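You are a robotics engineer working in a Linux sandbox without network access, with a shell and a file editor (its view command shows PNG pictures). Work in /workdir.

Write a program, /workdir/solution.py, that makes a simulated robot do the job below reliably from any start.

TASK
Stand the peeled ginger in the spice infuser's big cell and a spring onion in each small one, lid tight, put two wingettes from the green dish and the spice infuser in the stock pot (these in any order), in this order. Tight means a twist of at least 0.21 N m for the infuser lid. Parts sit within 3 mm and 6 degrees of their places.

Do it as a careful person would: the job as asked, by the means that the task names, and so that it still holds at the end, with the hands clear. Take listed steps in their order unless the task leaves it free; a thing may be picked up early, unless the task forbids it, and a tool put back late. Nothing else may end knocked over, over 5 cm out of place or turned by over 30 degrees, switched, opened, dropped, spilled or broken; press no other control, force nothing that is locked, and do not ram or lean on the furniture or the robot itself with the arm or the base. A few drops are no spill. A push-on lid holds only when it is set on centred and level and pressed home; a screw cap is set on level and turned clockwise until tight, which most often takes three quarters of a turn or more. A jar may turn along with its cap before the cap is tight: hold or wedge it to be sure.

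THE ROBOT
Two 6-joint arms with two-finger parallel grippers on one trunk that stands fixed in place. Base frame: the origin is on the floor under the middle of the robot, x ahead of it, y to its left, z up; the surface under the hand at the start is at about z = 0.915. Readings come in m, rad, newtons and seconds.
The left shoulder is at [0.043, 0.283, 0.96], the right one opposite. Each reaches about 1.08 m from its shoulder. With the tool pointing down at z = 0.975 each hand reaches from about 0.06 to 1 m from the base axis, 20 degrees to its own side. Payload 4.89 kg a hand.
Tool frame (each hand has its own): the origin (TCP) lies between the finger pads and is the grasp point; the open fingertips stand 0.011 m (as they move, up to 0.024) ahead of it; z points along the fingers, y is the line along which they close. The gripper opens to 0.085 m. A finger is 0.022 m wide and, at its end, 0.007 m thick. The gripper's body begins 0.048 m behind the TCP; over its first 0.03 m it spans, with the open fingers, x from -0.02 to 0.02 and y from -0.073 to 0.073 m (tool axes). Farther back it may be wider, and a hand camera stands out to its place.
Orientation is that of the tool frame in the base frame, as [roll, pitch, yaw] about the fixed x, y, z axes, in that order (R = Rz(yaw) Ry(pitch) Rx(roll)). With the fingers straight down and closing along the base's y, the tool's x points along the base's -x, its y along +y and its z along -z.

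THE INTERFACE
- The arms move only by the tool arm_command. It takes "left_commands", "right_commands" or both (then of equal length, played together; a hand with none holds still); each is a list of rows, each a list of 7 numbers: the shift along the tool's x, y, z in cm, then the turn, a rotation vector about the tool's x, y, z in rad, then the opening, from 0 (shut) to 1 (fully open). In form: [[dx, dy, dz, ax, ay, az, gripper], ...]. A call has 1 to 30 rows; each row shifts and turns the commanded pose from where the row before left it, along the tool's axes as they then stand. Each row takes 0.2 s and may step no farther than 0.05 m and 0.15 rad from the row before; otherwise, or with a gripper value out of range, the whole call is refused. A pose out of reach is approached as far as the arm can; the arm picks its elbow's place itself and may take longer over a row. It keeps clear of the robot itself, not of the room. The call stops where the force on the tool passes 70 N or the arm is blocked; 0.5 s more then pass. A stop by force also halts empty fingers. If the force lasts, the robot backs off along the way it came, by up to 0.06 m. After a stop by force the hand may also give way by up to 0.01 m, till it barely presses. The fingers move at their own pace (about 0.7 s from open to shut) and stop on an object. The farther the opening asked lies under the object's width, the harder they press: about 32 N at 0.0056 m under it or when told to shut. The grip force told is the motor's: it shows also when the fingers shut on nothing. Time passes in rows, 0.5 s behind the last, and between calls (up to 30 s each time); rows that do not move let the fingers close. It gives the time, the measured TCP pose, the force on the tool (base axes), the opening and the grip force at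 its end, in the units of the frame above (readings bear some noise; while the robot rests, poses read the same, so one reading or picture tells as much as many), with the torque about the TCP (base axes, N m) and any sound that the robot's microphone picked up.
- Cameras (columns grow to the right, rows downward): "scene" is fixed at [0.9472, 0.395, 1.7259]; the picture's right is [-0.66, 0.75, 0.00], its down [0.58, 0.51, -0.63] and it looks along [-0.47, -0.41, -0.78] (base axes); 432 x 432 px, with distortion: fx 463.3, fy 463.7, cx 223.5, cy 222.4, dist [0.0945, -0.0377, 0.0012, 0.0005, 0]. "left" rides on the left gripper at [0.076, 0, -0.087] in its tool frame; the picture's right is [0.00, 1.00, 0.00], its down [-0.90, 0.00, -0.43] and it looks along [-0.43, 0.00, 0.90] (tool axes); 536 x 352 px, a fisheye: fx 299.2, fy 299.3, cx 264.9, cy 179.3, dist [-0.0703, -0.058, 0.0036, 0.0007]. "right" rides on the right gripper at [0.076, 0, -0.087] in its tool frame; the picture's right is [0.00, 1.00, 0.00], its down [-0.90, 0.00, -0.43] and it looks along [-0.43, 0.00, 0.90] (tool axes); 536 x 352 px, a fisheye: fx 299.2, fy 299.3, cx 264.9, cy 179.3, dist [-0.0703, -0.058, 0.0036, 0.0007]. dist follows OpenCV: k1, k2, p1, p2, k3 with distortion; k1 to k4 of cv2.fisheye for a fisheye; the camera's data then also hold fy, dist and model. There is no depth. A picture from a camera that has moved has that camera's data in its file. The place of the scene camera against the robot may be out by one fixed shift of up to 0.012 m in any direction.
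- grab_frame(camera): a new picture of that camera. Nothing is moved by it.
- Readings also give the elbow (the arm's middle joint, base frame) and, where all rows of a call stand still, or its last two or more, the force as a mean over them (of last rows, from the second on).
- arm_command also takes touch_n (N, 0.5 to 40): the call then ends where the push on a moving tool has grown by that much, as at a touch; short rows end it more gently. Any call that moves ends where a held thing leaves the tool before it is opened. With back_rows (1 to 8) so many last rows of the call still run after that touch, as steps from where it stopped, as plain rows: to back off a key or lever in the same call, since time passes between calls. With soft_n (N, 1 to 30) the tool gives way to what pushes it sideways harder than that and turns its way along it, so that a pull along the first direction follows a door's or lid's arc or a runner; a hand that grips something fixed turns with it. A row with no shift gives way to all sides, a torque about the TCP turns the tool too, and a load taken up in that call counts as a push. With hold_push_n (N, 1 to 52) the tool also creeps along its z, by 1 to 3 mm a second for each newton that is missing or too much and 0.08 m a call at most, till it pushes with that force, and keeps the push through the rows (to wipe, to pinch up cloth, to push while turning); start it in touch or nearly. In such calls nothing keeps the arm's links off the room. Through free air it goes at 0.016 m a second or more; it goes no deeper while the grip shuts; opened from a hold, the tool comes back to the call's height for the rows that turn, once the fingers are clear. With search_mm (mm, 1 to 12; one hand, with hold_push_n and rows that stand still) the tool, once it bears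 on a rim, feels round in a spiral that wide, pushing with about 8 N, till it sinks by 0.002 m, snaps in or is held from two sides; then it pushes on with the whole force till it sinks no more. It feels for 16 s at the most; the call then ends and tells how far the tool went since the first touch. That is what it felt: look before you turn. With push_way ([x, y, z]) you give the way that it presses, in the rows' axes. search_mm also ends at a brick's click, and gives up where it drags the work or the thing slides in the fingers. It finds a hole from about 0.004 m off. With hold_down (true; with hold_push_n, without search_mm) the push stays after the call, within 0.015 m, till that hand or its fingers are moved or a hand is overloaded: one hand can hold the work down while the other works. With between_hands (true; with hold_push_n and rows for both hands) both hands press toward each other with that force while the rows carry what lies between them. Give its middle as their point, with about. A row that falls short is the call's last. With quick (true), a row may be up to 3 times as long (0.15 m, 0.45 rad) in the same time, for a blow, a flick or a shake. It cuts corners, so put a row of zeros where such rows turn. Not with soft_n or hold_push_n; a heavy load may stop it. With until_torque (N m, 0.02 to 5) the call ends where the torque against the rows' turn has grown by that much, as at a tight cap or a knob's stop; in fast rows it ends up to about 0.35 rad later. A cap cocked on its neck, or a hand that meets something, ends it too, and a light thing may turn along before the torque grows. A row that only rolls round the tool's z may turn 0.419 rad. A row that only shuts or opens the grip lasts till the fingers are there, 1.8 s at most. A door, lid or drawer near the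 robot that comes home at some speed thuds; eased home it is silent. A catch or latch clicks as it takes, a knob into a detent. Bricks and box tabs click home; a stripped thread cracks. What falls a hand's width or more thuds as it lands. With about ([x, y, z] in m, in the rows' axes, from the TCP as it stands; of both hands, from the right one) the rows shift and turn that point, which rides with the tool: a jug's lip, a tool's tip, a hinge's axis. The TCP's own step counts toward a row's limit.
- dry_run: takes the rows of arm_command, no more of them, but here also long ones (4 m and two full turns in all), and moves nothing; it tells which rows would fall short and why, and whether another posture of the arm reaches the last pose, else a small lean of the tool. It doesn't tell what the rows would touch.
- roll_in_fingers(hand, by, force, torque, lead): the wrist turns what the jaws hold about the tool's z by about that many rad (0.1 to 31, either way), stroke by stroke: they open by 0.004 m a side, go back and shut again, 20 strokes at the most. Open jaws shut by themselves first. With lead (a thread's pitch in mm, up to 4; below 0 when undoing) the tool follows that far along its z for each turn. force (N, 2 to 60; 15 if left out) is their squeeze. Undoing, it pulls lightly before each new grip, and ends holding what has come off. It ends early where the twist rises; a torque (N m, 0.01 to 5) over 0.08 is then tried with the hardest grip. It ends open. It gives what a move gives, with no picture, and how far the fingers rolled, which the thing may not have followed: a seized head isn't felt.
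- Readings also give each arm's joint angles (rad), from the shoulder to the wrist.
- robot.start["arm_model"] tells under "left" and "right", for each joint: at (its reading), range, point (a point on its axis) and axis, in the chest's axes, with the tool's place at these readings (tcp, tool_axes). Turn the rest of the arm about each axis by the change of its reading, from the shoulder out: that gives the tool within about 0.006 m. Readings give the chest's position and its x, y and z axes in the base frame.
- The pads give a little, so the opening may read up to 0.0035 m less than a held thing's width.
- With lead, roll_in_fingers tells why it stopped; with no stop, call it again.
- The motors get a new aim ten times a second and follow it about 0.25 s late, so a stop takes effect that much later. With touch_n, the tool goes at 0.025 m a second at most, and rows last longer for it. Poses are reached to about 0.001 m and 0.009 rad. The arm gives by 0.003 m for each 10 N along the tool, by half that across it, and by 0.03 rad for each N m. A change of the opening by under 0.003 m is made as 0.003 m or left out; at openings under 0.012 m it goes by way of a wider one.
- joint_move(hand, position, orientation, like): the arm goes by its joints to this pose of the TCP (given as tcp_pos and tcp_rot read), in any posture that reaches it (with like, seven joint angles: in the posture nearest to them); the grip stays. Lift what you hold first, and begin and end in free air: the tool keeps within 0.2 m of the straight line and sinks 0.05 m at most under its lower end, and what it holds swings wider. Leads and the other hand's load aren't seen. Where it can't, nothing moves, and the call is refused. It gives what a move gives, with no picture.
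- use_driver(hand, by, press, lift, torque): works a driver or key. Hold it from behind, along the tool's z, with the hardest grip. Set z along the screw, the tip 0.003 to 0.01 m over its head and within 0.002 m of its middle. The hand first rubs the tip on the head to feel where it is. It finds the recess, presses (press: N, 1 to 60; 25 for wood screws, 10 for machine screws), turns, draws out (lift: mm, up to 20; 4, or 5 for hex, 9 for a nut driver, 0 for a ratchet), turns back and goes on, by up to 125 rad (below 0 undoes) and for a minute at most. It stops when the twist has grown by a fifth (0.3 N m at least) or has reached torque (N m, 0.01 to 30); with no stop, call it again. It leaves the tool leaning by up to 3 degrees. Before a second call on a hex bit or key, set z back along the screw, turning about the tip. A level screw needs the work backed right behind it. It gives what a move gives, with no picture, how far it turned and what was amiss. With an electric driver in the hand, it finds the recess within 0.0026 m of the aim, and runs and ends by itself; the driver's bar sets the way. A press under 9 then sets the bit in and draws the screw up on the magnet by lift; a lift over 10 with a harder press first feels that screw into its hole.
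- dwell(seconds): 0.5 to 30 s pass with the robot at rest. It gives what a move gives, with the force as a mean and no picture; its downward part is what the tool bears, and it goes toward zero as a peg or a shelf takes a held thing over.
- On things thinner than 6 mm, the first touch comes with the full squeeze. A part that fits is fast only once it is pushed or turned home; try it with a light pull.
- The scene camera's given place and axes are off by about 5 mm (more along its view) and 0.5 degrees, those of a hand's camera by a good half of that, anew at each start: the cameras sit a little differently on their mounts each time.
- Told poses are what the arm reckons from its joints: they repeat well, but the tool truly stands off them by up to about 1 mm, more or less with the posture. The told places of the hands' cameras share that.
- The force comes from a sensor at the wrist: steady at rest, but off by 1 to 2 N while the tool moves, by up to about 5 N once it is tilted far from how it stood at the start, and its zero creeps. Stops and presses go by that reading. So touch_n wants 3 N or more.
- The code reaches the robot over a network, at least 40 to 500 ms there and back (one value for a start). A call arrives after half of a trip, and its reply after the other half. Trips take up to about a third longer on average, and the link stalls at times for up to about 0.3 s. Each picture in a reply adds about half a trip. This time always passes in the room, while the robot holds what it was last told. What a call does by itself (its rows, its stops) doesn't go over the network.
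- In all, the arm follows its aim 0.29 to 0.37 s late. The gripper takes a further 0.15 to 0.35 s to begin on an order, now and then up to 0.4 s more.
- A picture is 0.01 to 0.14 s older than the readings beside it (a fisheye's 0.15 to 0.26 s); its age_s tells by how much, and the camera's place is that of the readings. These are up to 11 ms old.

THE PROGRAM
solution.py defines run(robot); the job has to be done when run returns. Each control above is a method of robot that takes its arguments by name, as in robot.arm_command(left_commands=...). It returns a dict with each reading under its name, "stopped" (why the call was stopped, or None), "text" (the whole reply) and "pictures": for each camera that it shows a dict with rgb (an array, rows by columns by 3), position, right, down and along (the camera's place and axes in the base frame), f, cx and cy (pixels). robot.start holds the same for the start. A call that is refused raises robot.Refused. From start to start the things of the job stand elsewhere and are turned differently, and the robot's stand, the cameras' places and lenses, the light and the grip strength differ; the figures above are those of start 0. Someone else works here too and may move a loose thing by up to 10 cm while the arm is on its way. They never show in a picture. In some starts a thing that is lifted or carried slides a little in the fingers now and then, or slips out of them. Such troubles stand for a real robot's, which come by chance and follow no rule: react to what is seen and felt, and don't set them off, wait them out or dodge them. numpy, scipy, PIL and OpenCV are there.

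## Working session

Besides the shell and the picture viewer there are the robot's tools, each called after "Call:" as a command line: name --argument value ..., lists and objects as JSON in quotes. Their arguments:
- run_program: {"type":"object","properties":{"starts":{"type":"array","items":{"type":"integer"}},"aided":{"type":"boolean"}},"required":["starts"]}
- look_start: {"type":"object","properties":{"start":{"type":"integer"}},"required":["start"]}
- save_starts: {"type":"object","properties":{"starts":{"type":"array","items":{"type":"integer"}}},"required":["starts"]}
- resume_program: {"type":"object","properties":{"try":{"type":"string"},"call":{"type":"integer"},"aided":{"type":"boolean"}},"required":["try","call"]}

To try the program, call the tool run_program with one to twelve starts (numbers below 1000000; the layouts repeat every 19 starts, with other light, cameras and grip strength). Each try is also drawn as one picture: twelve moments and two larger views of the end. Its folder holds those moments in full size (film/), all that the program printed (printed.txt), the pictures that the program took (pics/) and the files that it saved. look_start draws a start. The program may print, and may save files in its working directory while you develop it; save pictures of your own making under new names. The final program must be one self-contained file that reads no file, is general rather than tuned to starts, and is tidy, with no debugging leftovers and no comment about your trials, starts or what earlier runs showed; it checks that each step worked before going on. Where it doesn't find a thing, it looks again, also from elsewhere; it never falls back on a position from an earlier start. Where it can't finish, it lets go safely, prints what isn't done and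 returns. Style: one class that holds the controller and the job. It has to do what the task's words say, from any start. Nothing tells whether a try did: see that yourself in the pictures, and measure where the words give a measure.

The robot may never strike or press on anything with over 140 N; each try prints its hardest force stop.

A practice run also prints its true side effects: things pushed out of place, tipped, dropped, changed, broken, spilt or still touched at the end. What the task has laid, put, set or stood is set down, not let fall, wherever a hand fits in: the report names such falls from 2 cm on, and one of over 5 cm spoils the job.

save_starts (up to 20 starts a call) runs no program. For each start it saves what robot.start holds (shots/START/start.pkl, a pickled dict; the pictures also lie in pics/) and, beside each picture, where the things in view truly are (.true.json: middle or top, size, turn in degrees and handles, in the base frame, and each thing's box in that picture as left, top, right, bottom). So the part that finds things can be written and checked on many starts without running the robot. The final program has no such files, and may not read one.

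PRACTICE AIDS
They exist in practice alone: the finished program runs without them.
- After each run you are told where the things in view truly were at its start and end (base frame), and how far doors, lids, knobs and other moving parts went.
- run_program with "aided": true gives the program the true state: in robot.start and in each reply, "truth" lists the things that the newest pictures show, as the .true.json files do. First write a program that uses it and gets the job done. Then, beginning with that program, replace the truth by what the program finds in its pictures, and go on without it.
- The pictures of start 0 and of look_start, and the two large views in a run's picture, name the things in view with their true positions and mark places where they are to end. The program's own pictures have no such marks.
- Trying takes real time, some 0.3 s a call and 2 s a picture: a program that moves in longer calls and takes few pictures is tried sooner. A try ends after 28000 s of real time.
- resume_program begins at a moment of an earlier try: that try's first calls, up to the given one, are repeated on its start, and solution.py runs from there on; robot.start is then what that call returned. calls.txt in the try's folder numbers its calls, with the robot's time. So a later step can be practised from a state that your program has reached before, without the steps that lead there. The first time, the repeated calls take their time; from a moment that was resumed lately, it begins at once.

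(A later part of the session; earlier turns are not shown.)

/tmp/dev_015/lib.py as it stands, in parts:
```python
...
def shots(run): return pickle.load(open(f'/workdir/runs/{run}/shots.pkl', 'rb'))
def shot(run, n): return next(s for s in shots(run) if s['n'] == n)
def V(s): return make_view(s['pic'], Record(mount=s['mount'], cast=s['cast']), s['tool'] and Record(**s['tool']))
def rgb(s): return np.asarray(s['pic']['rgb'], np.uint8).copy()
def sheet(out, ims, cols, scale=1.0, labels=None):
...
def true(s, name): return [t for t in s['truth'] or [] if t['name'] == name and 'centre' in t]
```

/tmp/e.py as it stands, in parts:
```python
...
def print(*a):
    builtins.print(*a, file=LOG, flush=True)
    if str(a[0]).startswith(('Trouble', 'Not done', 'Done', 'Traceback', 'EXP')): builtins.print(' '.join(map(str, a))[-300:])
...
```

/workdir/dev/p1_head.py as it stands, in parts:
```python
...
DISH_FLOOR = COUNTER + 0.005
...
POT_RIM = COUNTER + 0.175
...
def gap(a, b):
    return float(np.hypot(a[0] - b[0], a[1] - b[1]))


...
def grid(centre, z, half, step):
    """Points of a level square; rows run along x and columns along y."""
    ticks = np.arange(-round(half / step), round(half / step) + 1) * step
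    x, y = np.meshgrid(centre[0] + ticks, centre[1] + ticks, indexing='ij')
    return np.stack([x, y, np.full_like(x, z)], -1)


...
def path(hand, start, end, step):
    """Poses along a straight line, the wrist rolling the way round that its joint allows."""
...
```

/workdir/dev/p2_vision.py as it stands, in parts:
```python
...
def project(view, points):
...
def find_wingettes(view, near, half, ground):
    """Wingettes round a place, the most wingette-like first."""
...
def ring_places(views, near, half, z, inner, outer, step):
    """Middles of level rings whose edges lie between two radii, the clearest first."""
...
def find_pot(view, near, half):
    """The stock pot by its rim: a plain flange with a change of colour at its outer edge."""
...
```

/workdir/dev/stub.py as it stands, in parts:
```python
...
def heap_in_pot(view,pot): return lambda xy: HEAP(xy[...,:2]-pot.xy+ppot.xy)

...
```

Call:
run_program --starts '[3,22,25,26,27,28,31,33,36,37]' --aided true

```text
start 3: the program ran to its end; ended at 351 s after 139 calls; force stops 0; side effects: none; picture: runs/016_start3/film.png
truly, at the start (base frame, m): spice infuser middle [0.683, 0.103, 0.945], turned 92.0 degrees; peeled ginger piece middle [0.571, 0.193, 0.947], turned -4.0 degrees; spring onion piece middle [0.494, 0.2, 0.947], turned -94.0 degrees; spring onion piece middle [0.49, 0.15, 0.947], turned -94.0 degrees; spring onion piece middle [0.554, 0.142, 0.947], turned -94.0 degrees; infuser lid middle [0.536, 0.268, 0.937], turned -94.0 degrees; wingette middle [0.665, 0.262, 0.931], turned -95.0 degrees; wingette middle [0.729, 0.261, 0.931], turned -87.0 degrees; small white board middle [0.533, 0.216, 0.919], turned -94.0 degrees; trivet middle [0.62, 0.44, 0.924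], turned -90.0 degrees; stock pot middle [0.68, -0.167, 1.003], turned -90.0 degrees; chicken wing middle [0.633, -0.204, 0.94]; green dish middle [0.697, 0.261, 0.921], turned -91.0 degrees
truly, at the end (base frame, m): spice infuser middle [0.683, 0.103, 0.945], turned 92.0 degrees; peeled ginger piece middle [0.54, 0.2, 0.931], turned -101.0 degrees; spring onion piece middle [0.442, 0.204, 0.922], turned 32.0 degrees; spring onion piece middle [0.465, 0.135, 0.929], turned -70.0 degrees; spring onion piece middle [0.554, 0.142, 0.947], turned -94.0 degrees; infuser lid middle [0.536, 0.268, 0.937], turned -94.0 degrees; wingette middle [0.511, 0.168, 0.934], turned -175.0 degrees; stock pot top [0.68, -0.167, 0.92], turned -90.0 degrees; wingette middle [0.665, 0.262, 0.931], turned -95.0 degrees; stock pot middle [0.68, -0.167, 1.003], turned -90.0 degrees; chicken wing middle [0.623, -0.208, 0.94]; chicken wing middle [0.712, -0.101, 0.936]; trivet middle [0.62, 0.44, 0.924], turned -90.0 degrees; small white board middle [0.533, 0.216, 0.919], turned -94.0 degrees; left rear knob middle [1.033, -0.14, 1.121], turned to 180.0 degrees (shut 180.0, open 0.0); plastic measuring cup middle [0.936, -0.285, 0.957], turned -90.0 degrees
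truly, parts that move: top pantry drawers pan drawer slides from 0 (shut) to 475 (open) mm: 0 at the start, 0 to 0 on the way, 0 at the end; left rear knob turns from 180 (shut) to 0 (open) degrees: 180 at the start, 180 to 180 on the way, 180 at the end; left front knob turns from 180 (shut) to 0 (open) degrees: 180 at the start, 180 to 180 on the way, 180 at the end
Trouble: the fingers met something on their way to the wingette.
Trouble: the fingers met something on their way to the wingette.
Trouble: the fingers met something on their way to the wingette.
Trouble: the board or the dish is not to be seen.
Trouble: the fingers met something on their way to the wingette.
Trouble: the fingers met something on their way to the wingette.
Trouble: the board or the dish is not to be seen.
Trouble: the fingers met something on their way to the wingette.

start 22: the program ran to its end; ended at 578 s after 216 calls; force stops 0; side effects: none; picture: runs/016_start22/film.png
truly, at the start (base frame, m): spice infuser middle [0.683, 0.103, 0.945], turned 92.0 degrees; peeled ginger piece middle [0.571, 0.193, 0.947], turned -4.0 degrees; spring onion piece middle [0.494, 0.2, 0.947], turned -94.0 degrees; spring onion piece middle [0.49, 0.15, 0.947], turned -94.0 degrees; spring onion piece middle [0.554, 0.142, 0.947], turned -94.0 degrees; infuser lid middle [0.536, 0.268, 0.937], turned -94.0 degrees; wingette middle [0.665, 0.262, 0.931], turned -95.0 degrees; wingette middle [0.729, 0.261, 0.931], turned -87.0 degrees; small white board middle [0.533, 0.216, 0.919], turned -94.0 degrees; trivet middle [0.62, 0.44, 0.924], turned -90.0 degrees; green dish middle [0.697, 0.261, 0.921], turned -91.0 degrees; salt canister lid middle [0.789, 0.127,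 1.06], turned -28.0 degrees; red salt canister middle [0.789, 0.127, 0.989], turned -28.0 degrees; ginger root middle [0.82, 0.42, 0.929], turned -70.0 degrees; stock pot middle [0.68, -0.167, 1.003], turned -90.0 degrees; oyster sauce cap middle [0.94, 0.36, 1.101], turned -90.0 degrees
truly, at the end (base frame, m): spice infuser middle [0.609, -0.152, 0.95], turned 57.0 degrees; infuser lid middle [0.609, -0.152, 0.985], turned -104.0 degrees; wingette middle [0.683, -0.128, 0.937], turned -94.0 degrees; chicken wing middle [0.578, -0.532, 0.937]; small white board middle [0.529, 0.22, 0.919], turned -94.0 degrees; trivet middle [0.62, 0.44, 0.924], turned -90.0 degrees; chicken wing middle [0.636, -0.428, 0.938]; foam meat tray middle [0.623, -0.481, 0.938], turned -97.0 degrees; soaked meat pad middle [0.622, -0.483, 0.922], its own corners [[0.566, -0.341, 0.921], [0.529, -0.597, 0.921], [0.669, -0.62, 0.928], [0.708, -0.368, 0.925]], 100% lying open; top pantry drawers pan drawer middle [0.447, -0.38, 0.782], slid to 0.0 (shut 0.0, open 0.475); chicken wing middle [0.655, -0.537, 0.938]; chicken wing middle [0.692, -0.444, 0.943]; stock pot middle [0.681, -0.168, 1.003], turned -90.0 degrees; green dish middle [0.697, 0.261, 0.921], turned -91.0 degrees; pot holder middle [0.623, 0.668, 0.918], its own corners [[0.534, 0.761, 0.919], [0.529, 0.584, 0.918], [0.706, 0.577, 0.919], [0.712, 0.754, 0.918]], 100% lying open
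truly, parts that move: top pantry drawers pan drawer slides from 0 (shut) to 475 (open) mm: 0 at the start, 0 to 0 on the way, 0 at the end; left rear knob turns from 180 (shut) to 0 (open) degrees: 180 at the start, 180 to 180 on the way, 180 at the end; left front knob turns from 180 (shut) to 0 (open) degrees: 180 at the start, 180 to 180 on the way, 180 at the end
Trouble: there is no room for the closed infuser in the pot.
Done.

start 25: the program ran to its end; ended at 538 s after 184 calls; force stops 0; side effects: none; picture: runs/016_start25/film.png
truly, at the start (base frame, m): spice infuser middle [0.68, 0.006, 0.945], turned 79.0 degrees; peeled ginger piece middle [0.75, 0.155, 0.947], turned 0.0 degrees; spring onion piece middle [0.672, 0.157, 0.947], turned -90.0 degrees; spring onion piece middle [0.672, 0.107, 0.947], turned -90.0 degrees; spring onion piece middle [0.736, 0.103, 0.947], turned -90.0 degrees; infuser lid middle [0.736, 0.241, 0.937], turned 138.0 degrees; wingette middle [0.903, 0.219, 0.931], turned -82.0 degrees; stock pot top [0.83, -0.217, 0.92], turned -90.0 degrees; wingette middle [0.839, 0.214, 0.931], turned -90.0 degrees; small white board middle [0.71, 0.175, 0.919], turned -90.0 degrees
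truly, at the end (base frame, m): spice infuser middle [0.758, -0.198, 0.95], turned -21.0 degrees; infuser lid middle [0.758, -0.198, 0.985], turned 61.0 degrees; stock pot top [0.83, -0.217, 0.92], turned -90.0 degrees; wingette middle [0.835, -0.179, 0.936], turned -127.0 degrees; top pantry drawers pan drawer middle [0.597, -0.43, 0.782], slid to 0.0 (shut 0.0, open 0.475)
truly, parts that move: top pantry drawers pan drawer slides from 0 (shut) to 475 (open) mm: 0 at the start, 0 to 0 on the way, 0 at the end; left rear knob turns from 180 (shut) to 0 (open) degrees: 180 at the start, 180 to 180 on the way, 180 at the end
Done.

start 26: the program ran to its end; ended at 607 s after 238 calls; force stops 0; side effects: none; picture: runs/016_start26/film.png
truly, at the start (base frame, m): spice infuser middle [0.523, 0.104, 0.945], turned 140.0 degrees; peeled ginger piece middle [0.7, 0.205, 0.947], turned 0.0 degrees; spring onion piece middle [0.622, 0.207, 0.947], turned -90.0 degrees; spring onion piece middle [0.622, 0.157, 0.947], turned -90.0 degrees; spring onion piece middle [0.686, 0.153, 0.947], turned -90.0 degrees; infuser lid middle [0.608, 0.3, 0.935], turned 161.0 degrees; wingette middle [0.851, 0.265, 0.931], turned -87.0 degrees; wingette middle [0.787, 0.267, 0.931], turned -95.0 degrees; small white board middle [0.66, 0.225, 0.919], turned -90.0 degrees; trivet middle [0.72, 0.44, 0.924], turned -90.0 degrees; green dish middle [0.819, 0.266, 0.921], turned -91.0 degrees; salt canister lid middle [0.889, 0.127, 1.06], turned -28.0 degrees
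truly, at the end (base frame, m): infuser lid middle [0.71, -0.148, 0.985], turned 138.0 degrees; wingette middle [0.785, -0.132, 0.938], turned -127.0 degrees; chicken wing middle [0.678, -0.532, 0.937]; top pantry drawers pan drawer middle [0.547, -0.38, 0.782], slid to 0.0 (shut 0.0, open 0.475); small white board middle [0.66, 0.225, 0.919], turned -90.0 degrees; trivet middle [0.72, 0.44, 0.924], turned -90.0 degrees; foam meat tray middle [0.723, -0.481, 0.938], turned -97.0 degrees; chicken wing middle [0.736, -0.428, 0.938]; soaked meat pad middle [0.722, -0.483, 0.922], its own corners [[0.666, -0.341, 0.921], [0.629, -0.597, 0.921], [0.769, -0.62, 0.928], [0.808, -0.368, 0.925]], 100% lying open
truly, parts that move: top pantry drawers pan drawer slides from 0 (shut) to 475 (open) mm: 0 at the start, 0 to 0 on the way, 0 at the end; left rear knob turns from 180 (shut) to 0 (open) degrees: 180 at the start, 180 to 180 on the way, 180 at the end
Trouble: the onion does not go into its place.
Trouble: the lid does not go into its place.
Done.

start 27: the program ran to its end; ended at 490 s after 190 calls; force stops 0; side effects: none; picture: runs/016_start27/film.png
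truly, at the start (base frame, m): spice infuser middle [0.493, 0.06, 0.945], turned 152.0 degrees; peeled ginger piece middle [0.7, 0.105, 0.947], turned 0.0 degrees; spring onion piece middle [0.622, 0.107, 0.947], turned -90.0 degrees; spring onion piece middle [0.622, 0.057, 0.947], turned -90.0 degrees; spring onion piece middle [0.686, 0.053, 0.947], turned -90.0 degrees; infuser lid middle [0.682, 0.169, 0.937], turned 10.0 degrees; wingette middle [0.857, 0.162, 0.931], turned -87.0 degrees; wingette middle [0.792, 0.164, 0.931], turned -95.0 degrees; small white board middle [0.66, 0.125, 0.919], turned -90.0 degrees; trivet middle [0.72, 0.34, 0.924], turned -90.0 degrees; green dish middle [0.824, 0.163, 0.921], turned -91.0 degrees
truly, at the end (base frame, m): spice infuser middle [0.483, 0.0, 0.945], turned -31.0 degrees; infuser lid middle [0.483, 0.0, 0.98], turned -81.0 degrees; wingette middle [0.792, 0.164, 0.931], turned -95.0 degrees; top left drawers drawer middle [0.548, 0.465, 0.784], slid to 0.0 (shut 0.0, open 0.475); top pantry drawers pan drawer middle [0.547, -0.48, 0.782], slid to 0.0 (shut 0.0, open 0.475); trivet middle [0.72, 0.34, 0.924], turned -90.0 degrees
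truly, parts that move: top pantry drawers pan drawer slides from 0 (shut) to 475 (open) mm: 0 at the start, 0 to 0 on the way, 0 at the end; top left drawers drawer slides from 0 (shut) to 475 (open) mm: 0 at the start, 0 to 0 on the way, 0 at the end; left rear knob turns from 180 (shut) to 0 (open) degrees: 180 at the start, 180 to 180 on the way, 180 at the end
Trouble: the left hand cannot get at the wingette.
Trouble: the left hand cannot get at the wingette.
Trouble: the left hand cannot get at the wingette.
Trouble: the left hand cannot get at the wingette.
Trouble: the left hand cannot get at the wingette.
Trouble: the left hand cannot get at the wingette.
Trouble: the left hand cannot get at the wingette.
Trouble: the left hand cannot get at the wingette.
Not done: putting the wingettes in the pot, putting the infuser in the pot

start 28: the program ran to its end; ended at 656 s after 228 calls; force stops 0; side effects: none; picture: runs/016_start28/film.png
truly, at the start (base frame, m): spice infuser middle [0.621, 0.072, 0.945], turned -108.0 degrees; peeled ginger piece middle [0.8, 0.155, 0.947], turned 0.0 degrees; spring onion piece middle [0.722, 0.157, 0.947], turned -90.0 degrees; spring onion piece middle [0.722, 0.107, 0.947], turned -90.0 degrees; spring onion piece middle [0.786, 0.103, 0.947], turned -90.0 degrees; infuser lid middle [0.714, 0.24, 0.937], turned -155.0 degrees; wingette middle [0.942, 0.218, 0.931], turned -86.0 degrees; stock pot top [0.874, -0.212, 0.92], turned -88.0 degrees; wingette middle [0.878, 0.218, 0.931], turned -94.0 degrees
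truly, at the end (base frame, m): infuser lid middle [0.861, -0.282, 0.99], turned -78.0 degrees; stock pot top [0.874, -0.212, 0.92], turned -88.0 degrees; wingette middle [0.881, -0.188, 0.941], turned -76.0 degrees
truly, parts that move: top pantry drawers pan drawer slides from 0 (shut) to 475 (open) mm: 0 at the start, 0 to 0 on the way, 0 at the end; left rear knob turns from 180 (shut) to 0 (open) degrees: 180 at the start, 180 to 180 on the way, 180 at the end
Trouble: stopped in row 6 (left hand): the held thing left the tool; the commanded pose is now the measured one.
Trouble: stopped in row 6 (left hand): the held thing left the tool; the commanded pose is now the measured one.
Trouble: the lid does not go into its place.
Done.

start 31: the program ran to its end; ended at 593 s after 212 calls; force stops 0; side effects: none; picture: runs/016_start31/film.png
truly, at the start (base frame, m): spice infuser middle [0.63, 0.045, 0.945], turned 166.0 degrees; peeled ginger piece middle [0.8, 0.155, 0.947], turned 0.0 degrees; spring onion piece middle [0.722, 0.157, 0.947], turned -90.0 degrees; spring onion piece middle [0.722, 0.107, 0.947], turned -90.0 degrees; spring onion piece middle [0.786, 0.103, 0.947], turned -90.0 degrees; infuser lid middle [0.76, 0.228, 0.937], turned -90.0 degrees; wingette middle [0.948, 0.214, 0.931], turned -87.0 degrees; stock pot top [0.876, -0.205, 0.92], turned -90.0 degrees; wingette middle [0.884, 0.214, 0.931], turned -95.0 degrees; small white board middle [0.76, 0.175, 0.919], turned -90.0 degrees
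truly, at the end (base frame, m): spice infuser middle [0.866, -0.285, 0.957], turned 82.0 degrees; infuser lid middle [0.857, -0.279, 0.99], turned -19.0 degrees; wingette middle [0.881, -0.174, 0.938], turned -104.0 degrees
truly, parts that move: left rear knob turns from 180 (shut) to 0 (open) degrees: 180 at the start, 180 to 180 on the way, 180 at the end
Trouble: stopped in row 15 (left hand): the held thing left the tool; the commanded pose is now the measured one.
Done.

start 33: the program ran to its end; ended at 560 s after 221 calls; force stops 0; side effects: none; picture: runs/016_start33/film.png
truly, at the start (base frame, m): spice infuser middle [0.784, 0.013, 0.945], turned 163.0 degrees; peeled ginger piece middle [0.676, 0.099, 0.947], turned 7.0 degrees; spring onion piece middle [0.599, 0.092, 0.947], turned -83.0 degrees; spring onion piece middle [0.605, 0.042, 0.947], turned -83.0 degrees; spring onion piece middle [0.669, 0.046, 0.947], turned -83.0 degrees; infuser lid middle [0.623, 0.196, 0.937], turned -84.0 degrees; wingette middle [0.794, 0.165, 0.931], turned -93.0 degrees; stock pot top [0.78, -0.267, 0.92], turned -90.0 degrees; wingette middle [0.858, 0.166, 0.931], turned -85.0 degrees; small white board middle [0.634, 0.114, 0.919], turned -83.0 degrees; trivet middle [0.72, 0.34, 0.924], turned -90.0 degrees; green dish middle [0.826, 0.166, 0.921], turned -89.0 degrees; stock pot middle [0.78, -0.267, 1.003], turned -90.0 degrees; chicken wing middle [0.733, -0.304, 0.94]
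truly, at the end (base frame, m): infuser lid middle [0.705, -0.248, 0.985], turned -143.0 degrees; wingette middle [0.786, -0.233, 0.937], turned -133.0 degrees; top left drawers drawer middle [0.548, 0.465, 0.784], slid to 0.0 (shut 0.0, open 0.475); top pantry drawers pan drawer middle [0.547, -0.48, 0.782], slid to 0.0 (shut 0.0, open 0.475); trivet middle [0.72, 0.34, 0.924], turned -90.0 degrees
truly, parts that move: top pantry drawers pan drawer slides from 0 (shut) to 475 (open) mm: 0 at the start, 0 to 0 on the way, 0 at the end; top left drawers drawer slides from 0 (shut) to 475 (open) mm: 0 at the start, 0 to 0 on the way, 0 at the end; left rear knob turns from 180 (shut) to 0 (open) degrees: 180 at the start, 180 to 180 on the way, 180 at the end; left front knob turns from 180 (shut) to 0 (open) degrees: 180 at the start, 180 to 180 on the way, 180 at the end
Trouble: stopped in row 14 (left hand): the held thing left the tool; the commanded pose is now the measured one.
Done.

start 36: the program ran to its end; ended at 506 s after 186 calls; force stops 0; side effects: none; picture: runs/016_start36/film.png
truly, at the start (base frame, m): spice infuser middle [0.682, 0.032, 0.945], turned -18.0 degrees; peeled ginger piece middle [0.684, 0.197, 0.947], turned -4.0 degrees; spring onion piece middle [0.606, 0.204, 0.947], turned -94.0 degrees; spring onion piece middle [0.603, 0.154, 0.947], turned -94.0 degrees; spring onion piece middle [0.667, 0.146, 0.947], turned -94.0 degrees; infuser lid middle [0.609, 0.279, 0.937], turned -15.0 degrees; wingette middle [0.842, 0.268, 0.931], turned -86.0 degrees; stock pot top [0.78, -0.167, 0.92], turned -90.0 degrees; wingette middle [0.778, 0.268, 0.931], turned -94.0 degrees; small white board middle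 [0.646, 0.219, 0.919], turned -94.0 degrees; trivet middle [0.72, 0.44, 0.924], turned -90.0 degrees
truly, at the end (base frame, m): spice infuser middle [0.708, -0.152, 0.95], turned -14.0 degrees; infuser lid middle [0.708, -0.152, 0.985], turned -90.0 degrees; wingette middle [0.779, -0.133, 0.942], turned -125.0 degrees; chicken wing middle [0.678, -0.532, 0.937]; small white board middle [0.646, 0.22, 0.919], turned -94.0 degrees; top pantry drawers pan drawer middle [0.547, -0.38, 0.782], slid to 0.0 (shut 0.0, open 0.475); trivet middle [0.72, 0.44, 0.924], turned -90.0 degrees; foam meat tray middle [0.723, -0.481, 0.938], turned -97.0 degrees; chicken wing middle [0.736, -0.428, 0.938]; soaked meat pad middle [0.722, -0.483, 0.922], its own corners [[0.666, -0.341, 0.921], [0.629, -0.597, 0.921], [0.769, -0.62, 0.928], [0.808, -0.368, 0.925]], 100% lying open
truly, parts that move: top pantry drawers pan drawer slides from 0 (shut) to 475 (open) mm: 0 at the start, 0 to 0 on the way, 0 at the end; left rear knob turns from 180 (shut) to 0 (open) degrees: 180 at the start, 180 to 180 on the way, 180 at the end
Done.

start 37: the program ran to its end; ended at 472 s after 181 calls; force stops 0; side effects: none; picture: runs/016_start37/film.png
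truly, at the start (base frame, m): spice infuser middle [0.596, 0.068, 0.945], turned 152.0 degrees; peeled ginger piece middle [0.7, 0.205, 0.947], turned 0.0 degrees; spring onion piece middle [0.622, 0.207, 0.947], turned -90.0 degrees; spring onion piece middle [0.622, 0.157, 0.947], turned -90.0 degrees; spring onion piece middle [0.686, 0.153, 0.947], turned -90.0 degrees; infuser lid middle [0.66, 0.278, 0.937], turned -90.0 degrees; wingette middle [0.796, 0.266, 0.931], turned -91.0 degrees; stock pot top [0.78, -0.167, 0.92], turned -90.0 degrees; wingette middle [0.86, 0.269, 0.931], turned -83.0 degrees; small white board middle [0.66, 0.225, 0.919], turned -90.0 degrees; trivet middle [0.72, 0.44, 0.924], turned -90.0 degrees
truly, at the end (base frame, m): spice infuser middle [0.465, -0.002, 0.945], turned -33.0 degrees; infuser lid middle [0.465, -0.002, 0.98], turned 178.0 degrees; stock pot top [0.78, -0.167, 0.92], turned -90.0 degrees; wingette middle [0.86, 0.269, 0.931], turned -83.0 degrees; chicken wing middle [0.678, -0.532, 0.937]; top pantry drawers pan drawer middle [0.547, -0.38, 0.782], slid to 0.0 (shut 0.0, open 0.475); small white board middle [0.66, 0.225, 0.919], turned -90.0 degrees; trivet middle [0.72, 0.44, 0.924], turned -90.0 degrees; foam meat tray middle [0.723, -0.481, 0.938], turned -97.0 degrees; chicken wing middle [0.736, -0.428, 0.938]; soaked meat pad middle [0.722, -0.483, 0.922], its own corners [[0.666, -0.341, 0.921], [0.629, -0.597, 0.921], [0.769, -0.62, 0.928], [0.808, -0.368, 0.925]], 100% lying open
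truly, parts that move: top pantry drawers pan drawer slides from 0 (shut) to 475 (open) mm: 0 at the start, 0 to 0 on the way, 0 at the end; left rear knob turns from 180 (shut) to 0 (open) degrees: 180 at the start, 180 to 180 on the way, 180 at the end; left front knob turns from 180 (shut) to 0 (open) degrees: 180 at the start, 180 to 180 on the way, 180 at the end
Trouble: the left hand cannot get at the wingette.
Trouble: the left hand cannot get at the wingette.
Trouble: the left hand cannot get at the wingette.
Trouble: the left hand cannot get at the wingette.
Trouble: the left hand cannot get at the wingette.
Trouble: the left hand cannot get at the wingette.
Trouble: the left hand cannot get at the wingette.
Trouble: the left hand cannot get at the wingette.
Not done: putting the wingettes in the pot, putting the infuser in the pot
```

```bash
cd /workdir; cat > dev/step.sh <<'E'
#!/bin/bash
# step.sh run stepname
awk "/STEP/{f=0} /STEP $2/{f=1} f" /workdir/runs/$1/log.txt | sed "s/the force on the tool changed by as much as.*/TOUCH/; s/array//g; s/'//g; s/(left hand)://; s/(right hand)://; s/  */ /g; s/move, //; s/; the commanded.*//; s/[(),]//g; s/ Mz [-0-9.]*//; s/tilt 0.0 //; s/\b0\././g" | cut -c1-150
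E
chmod +x dev/step.sh; for s in 27 37; do dev/step.sh 016_start$s stow_wing | grep "spot\|Trouble" | head -7; echo; done; for s in 22 31; do dev/step.sh 016_start$s stow_inf | grep "put_in\|lower_into\|Trouble"| cut -c1-110; echo; done
cat > dev/rect_pot.py <<'E'
exec(open('/workdir/dev/lib.py').read())
ims=[];L=[]
for a in sys.argv[3:]:
    run,ks=a.split(':'); S=[s for s in shots(run) if s['tag'].startswith('view_pot')]
    for k in ks.split(','):
        s=S[int(k.rstrip('h'))]; v=V(s); p=np.array(true(s,'stock pot')[0]['centre'])
        g=grid(p,0.945,0.125,0.0006); px=project(v,g).astype(np.float32)
        im=cv2.remap(rgb(s),px[...,0],px[...,1],cv2.INTER_CUBIC)
        if 'h' in k: im=np.uint8(255*heap_in_pot(v,Record(xy=p[:2]))(g[...,:2]))
        ims.append(im[::-1,::-1].copy()); L.append(run[-7:]+' '+k)
sheet('/tmp/s.png',ims,int(sys.argv[1]),float(sys.argv[2]),L)
E
python3 dev/rect_pot.py 4 0.65 016_start22:2,3,3h,-1 016_start31:2,3,3h,-1 016_start36:2,3,3h,-1
```

```text
[136 328s] spot wingette [.8556 .1636] yaw -86 {score: .7726} err [-1.4 1.6] true z .931 yaw -87.0 tilt 0
[138 335s] spot wingette [.8556 .1636] yaw -86 {score: .7955} err [-1.4 1.6] true z .931 yaw -87.0 tilt 0
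[147 364s] spot wingette [.639 .089] yaw 42 {score: .4117} err [-1. 4.] true z .934 yaw -137.0 tilt 0
Trouble: the left hand cannot get at the wingette.
Trouble: the left hand cannot get at the wingette.
Trouble: the left hand cannot get at the wingette.
[168 433s] spot ginger None

[127 317s] spot wingette [.7985 .2673] yaw -90 {score: .7021} err [2.5 1.3] true z .931 yaw -91.0 tilt 0
[129 320s] spot wingette [.7975 .2683] yaw -90 {score: .7255} err [1.5 2.3] true z .931 yaw -91.0 tilt 0
[138 346s] spot wingette [.6393 .181 ] yaw 42 {score: .5002} err [.3 2. ] true z .934 yaw -136.0 tilt 0
Trouble: the left hand cannot get at the wingette.
Trouble: the left hand cannot get at the wingette.
Trouble: the left hand cannot get at the wingette.
[159 417s] spot ginger None

[172 450s] choose put_in_pot right [ .747  -.2276 1.0135] 2.356194490192345 [ .1414 -.1414] cost 2.16 gap .003
[176 464s] right [lower_into_pot] 27 {touch_n: 6} off [-7.2 7.8 54.8] z 1.1283 F [-.1 -.3 -.7] w .0216 33.9 ro
[177 466s] choose put_in_pot right [ .7552 -.2166 1.0135] 2.617993877991494 [ .1732 -.1 ] cost 3.94 gap .0033 
[180 472s] right [lower_into_pot] 27 {touch_n: 6} off [-7.2 4.5 56.2] z 1.1297 F [.8 -.2 -1.1] w .0216 33.5 ro
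[181 475s] choose put_in_pot right [ .738  -.2366 1.0135] 2.356194490192345 [ .1414 -.1414] cost 4.28 gap .003
[184 481s] right [lower_into_pot] 27 {touch_n: 6} off [-5.9 7.4 55.1] z 1.1286 F [-.5 .2 -.3] w .0216 34.1 row
[185 483s] choose put_in_pot right [ .7607 -.2058 1.0135] 2.879793265790644 [ .1932 -.0518] cost 6.03 gap .003
[188 490s] right [lower_into_pot] 27 {touch_n: 6} off [-8.3 3.1 54.4] z 1.1279 F [-.3 -.4 -.9] w .0216 34.2 ro
[189 492s] choose put_in_pot right [ .744  -.2156 1.0135] 2.356194490192345 [ .1414 -.1414] cost 8.41 gap .009
[192 501s] right [lower_into_pot] 27 {touch_n: 6} off [-1.7 .9 2.8] z 1.0763 F [-2.9 2.4 -.8] w .0216 33.7 row
Trouble: there is no room for the closed infuser in the pot.
[205 540s] choose put_in_pot right [ .6133 -.1539 1.0132] -.2617993877991494 [-.1932 .0518] cost 10.21 gap .00
[208 553s] right [lower_into_pot] 27 {touch_n: 6} off [-. 1.1 -.2] z 1.073 F [-.4 -.3 -1.1] w .0216 33.7 
[210 566s] right [lower_into_pot put_in_pot] 26 {hold_push_n: 5} off [-.5 1.1 -9.4] z 1.0134 F [1.0 -1.3 3.4] 

[199 540s] choose put_in_pot right [ .8629 -.2639 1.0133] -1.3089969389957474 [ .1294 -.483 ] cost 15.27 gap .
[203 560s] right [lower_into_pot] 29 {touch_n: 6} off [-.5 .2 -.5] z 1.0728 F [-.8 .8 -1.0] w .0213 22.3 
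[205 571s] right [lower_into_pot put_in_pot] 26 {hold_push_n: 5} off [ 1. -5.3 -8.8] z 1.0242 F [-1.2 .8 2.3] 
[206 577s] right [lower_into_pot put_in_pot] 26 {hold_push_n: 5} off [ .5 -2.5 -3.4] z 1.0201 F [-1.0 .8 3.1] 
```

View /tmp/s.png

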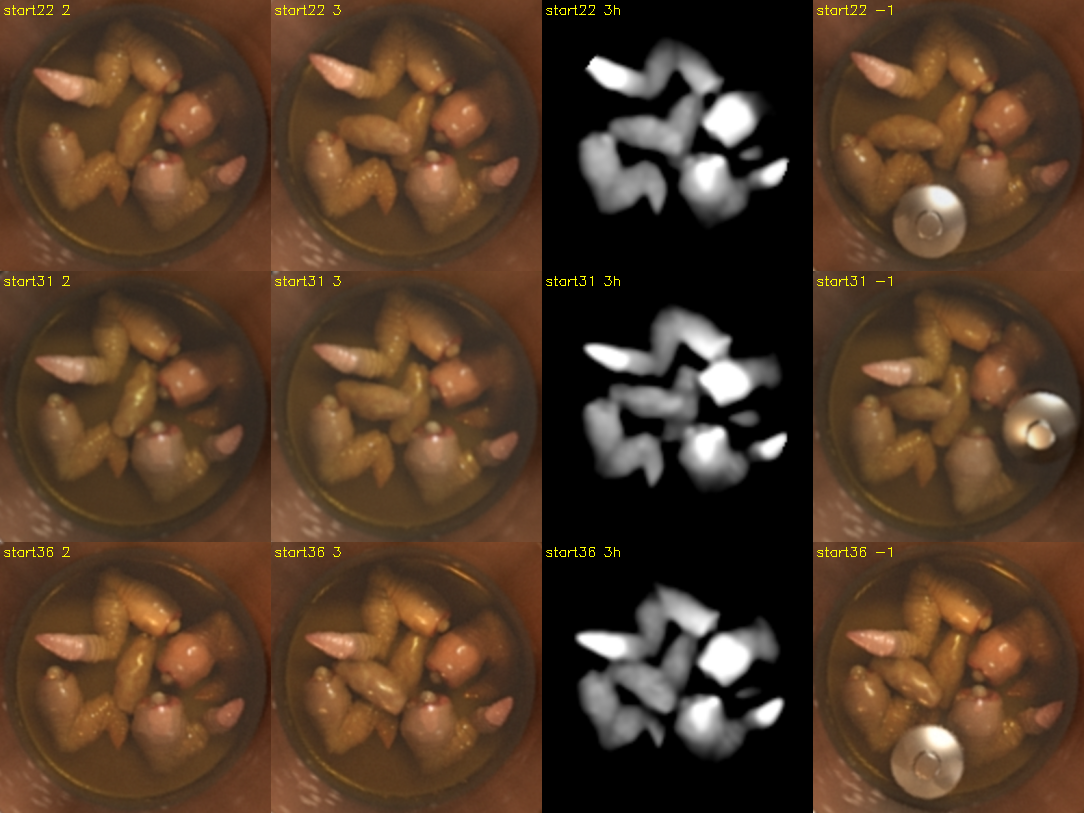

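```bash
cd /workdir; cat > /tmp/a.py <<'E'
exec(open('dev/lib.py').read())
ims=[]
for run,n in (('27',136),('37',127)):
    s=shot('016_start'+run,n); v=V(s); d=np.array(true(s,'green dish')[0]['centre'])
    print([(w.xy,round(np.degrees(w.yaw)),round(w.score,2)) for w in find_wingettes(v,d[:2],0.13,lambda xy:DISH_FLOOR)],d); ims.append(rgb(s))
E=[]
for d in sorted(glob.glob('runs/01[56]*')):
    for s in shots(os.path.basename(d)):
        if s['tag'].startswith('view_pot') and true(s,'stock pot'):
            c=np.array(true(s,'stock pot')[0]['centre'][:2]); v=V(s)
            for off in ([0.001,0.002],[-0.003,0.0005]):
                p=find_pot(v,c+off,0.12)
                e=gap(p.xy,c) if p else 1; E.append((e,p.score if p else 0))
                if e>0.004: 
                    print(d,s['n'],p and (p.xy-c,p.score),[(x-c).round(3) for x in ring_places([v],c+off,0.12,POT_RIM,0.119,0.129,0.002)[:3]])
                    if len(ims)<4: ims.append(rgb(s))
                    break
print(len(E),np.percentile(E,[0,10,50,90],axis=0).T)
sheet('/tmp/s.png',ims,2,0.85)
E
python3 /tmp/a.py
```

```text
[(array([0.855, 0.164]), -86, 0.77), (array([0.794, 0.166]), 82, 0.69), (array([0.883, 0.055]), 2, 0.35)] [0.824 0.163 0.921]
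[(array([0.86, 0.27]), -82, 0.75), (array([0.798, 0.268]), -90, 0.7), (array([0.886, 0.157]), 6, 0.32)] [0.828 0.268 0.921]
runs/015_start20 160 (array([ 0.0154, -0.0119]), 0.19854892790317535) [array([ 0.005, -0.004]), array([ 0.085, -0.058]), array([ 0.091, -0.216])]
runs/015_start20 230 (array([ 0.0093, -0.0186]), 0.1866447478532791) [array([ 0.005, -0.004]), array([ 0.083, -0.036]), array([-0.043, -0.018])]
runs/015_start23 214 (array([ 0.0079, -0.0159]), 0.19397084414958954) [array([-0.007, -0.004]), array([ 0.093, -0.044]), array([-0.047, -0.018])]
runs/015_start24 151 (array([ 0.0088, -0.0183]), 0.19485066831111908) [array([ 0.003, -0.004]), array([ 0.241, -0.01 ]), array([-0.029,  0.05 ])]
runs/015_start24 194 (array([ 0.0066, -0.0171]), 0.18499219417572021) [array([ 0.001, -0.002]), array([-0.223, -0.116]), array([0.107, 0.218])]
runs/015_start24 240 (array([ 0.0171, -0.0102]), 0.2010185420513153) [array([ 0.005, -0.004]), array([ 0.109, -0.034]), array([ 0.021, -0.058])]
runs/015_start24 252 (array([ 0.015 , -0.0136]), 0.20698538422584534) [array([ 0.005, -0.004]), array([ 0.109, -0.036]), array([ 0.021, -0.06 ])]
runs/015_start27 30 (array([ 0.0135, -0.0141]), 0.19204196333885193) [array([ 0.005, -0.004]), array([ 0.097, -0.033]), array([ 0.245, -0.018])]
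runs/015_start27 138 (array([ 0.0145, -0.012 ]), 0.18046368658542633) [array([ 0.005, -0.004]), array([ 0.099, -0.031]), array([ 0.245, -0.008])]
runs/015_start27 176 (array([ 0.0148, -0.0109]), 0.22726726531982422) [array([ 0.001, -0.006]), array([ 0.113, -0.066]), array([ 0.247, -0.038])]
runs/015_start27 220 (array([ 0.0143, -0.0125]), 0.22914950549602509) [array([-0.003, -0.008]), array([ 0.111, -0.064]), array([ 0.107, -0.026])]
runs/015_start27 272 (array([ 0.015 , -0.0134]), 0.2670729458332062) [array([0.003, 0.   ]), array([ 0.111, -0.066]), array([ 0.247, -0.036])]
runs/015_start27 310 (array([ 0.0155, -0.0126]), 0.24091468751430511) [array([ 0.003, -0.002]), array([ 0.003, -0.046]), array([-0.055,  0.018])]
runs/015_start28 15 (array([ 0.017 , -0.0076]), 0.18174989521503448) [array([ 0.005, -0.002]), array([ 0.169, -0.182]), array([ 0.221, -0.112])]
runs/015_start28 119 (array([0.006 , 0.0021]), 0.19471827149391174) [array([ 0.003, -0.002]), array([ 0.169, -0.181]), array([-0.029,  0.054])]
runs/015_start29 169 (array([ 0.0142, -0.0141]), 0.19522196054458618) [array([ 0.005, -0.006]), array([ 0.085, -0.058]), array([ 0.093, -0.216])]
runs/015_start29 219 (array([-0.0026, -0.0173]), 0.20193219184875488) [array([ 0.003, -0.004]), array([ 0.091, -0.04 ]), array([ 0.243, -0.026])]
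runs/015_start31 226 (array([ 0.0174, -0.0081]), 0.20545564591884613) [array([ 0.007, -0.004]), array([ 0.159, -0.198]), array([-0.087, -0.225])]
runs/015_start34 151 (array([ 0.015 , -0.0117]), 0.22558604180812836) [array([ 0.003, -0.002]), array([ 0.015, -0.056]), array([-0.225, -0.11 ])]
runs/016_start22 7 (array([ 0.0108, -0.0123]), 0.23606015741825104) [array([ 0.007, -0.004]), array([0.013, 0.044]), array([-0.231, -0.106])]
runs/016_start22 168 (array([ 0.0133, -0.013 ]), 0.22208520770072937) [array([ 0.003, -0.004]), array([ 0.101, -0.032]), array([ 0.097, -0.06 ])]
runs/016_start25 7 (array([0.0032, 0.003 ]), 0.3638039827346802) [array([0.009, 0.   ]), array([0.015, 0.05 ]), array([ 0.101, -0.042])]
runs/016_start26 7 (array([0.0007, 0.0043]), 0.2527230381965637) [array([ 0.011, -0.002]), array([ 0.095, -0.022]), array([-0.009, -0.046])]
runs/016_start27 17 (array([ 0.0145, -0.0092]), 0.21360528469085693) [array([ 0.003, -0.002]), array([ 0.243, -0.01 ]), array([ 0.099, -0.031])]
runs/016_start28 7 (array([ 0.0174, -0.0115]), 0.20690681040287018) [array([ 0.007, -0.002]), array([ 0.167, -0.184]), array([ 0.231, -0.096])]
runs/016_start3 7 (array([ 0.0086, -0.0119]), 0.20393355190753937) [array([-0.001, -0.004]), array([-0.227, -0.11 ]), array([0.009, 0.048])]
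runs/016_start3 59 (array([-0.0136,  0.0118]), 0.1772436946630478) [array([ 0.001, -0.004]), array([0.009, 0.044]), array([-0.225, -0.114])]
runs/016_start31 7 (array([-0.0042,  0.0027]), 0.2533620297908783) [array([ 0.003, -0.002]), array([ 0.165, -0.188]), array([-0.071,  0.228])]
runs/016_start31 145 (array([0.0065, 0.0015]), 0.21149633824825287) [array([ 0.007, -0.002]), array([ 0.167, -0.188]), array([-0.027,  0.05 ])]
runs/016_start36 184 (array([ 0.0143, -0.0102]), 0.21227867901325226) [array([ 0.005, -0.002]), array([0.013, 0.046]), array([-0.189, -0.152])]
runs/016_start37 7 (array([ 0.0197, -0.0064]), 0.18543463945388794) [array([0.003, 0.006]), array([ 0.097, -0.028]), array([ 0.151, -0.174])]
runs/016_start37 154 (array([-0.0039, -0.0164]), 0.2097586691379547) [array([ 0.005, -0.004]), array([ 0.103, -0.03 ]), array([ 0.245, -0.015])]
runs/016_start37 162 (array([0.0057, 0.0097]), 0.18098118901252747) [array([0.003, 0.001]), array([ 0.101, -0.04 ]), array([ 0.245, -0.023])]
runs/016_start37 165 (array([-0.0034, -0.0156]), 0.21040022373199463) [array([ 0.005, -0.002]), array([ 0.105, -0.026]), array([ 0.249, -0.014])]
245 [[0.0001 0.0005 0.0016 0.0167]
 [0.1772 0.2118 0.2629 0.3313]]
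```

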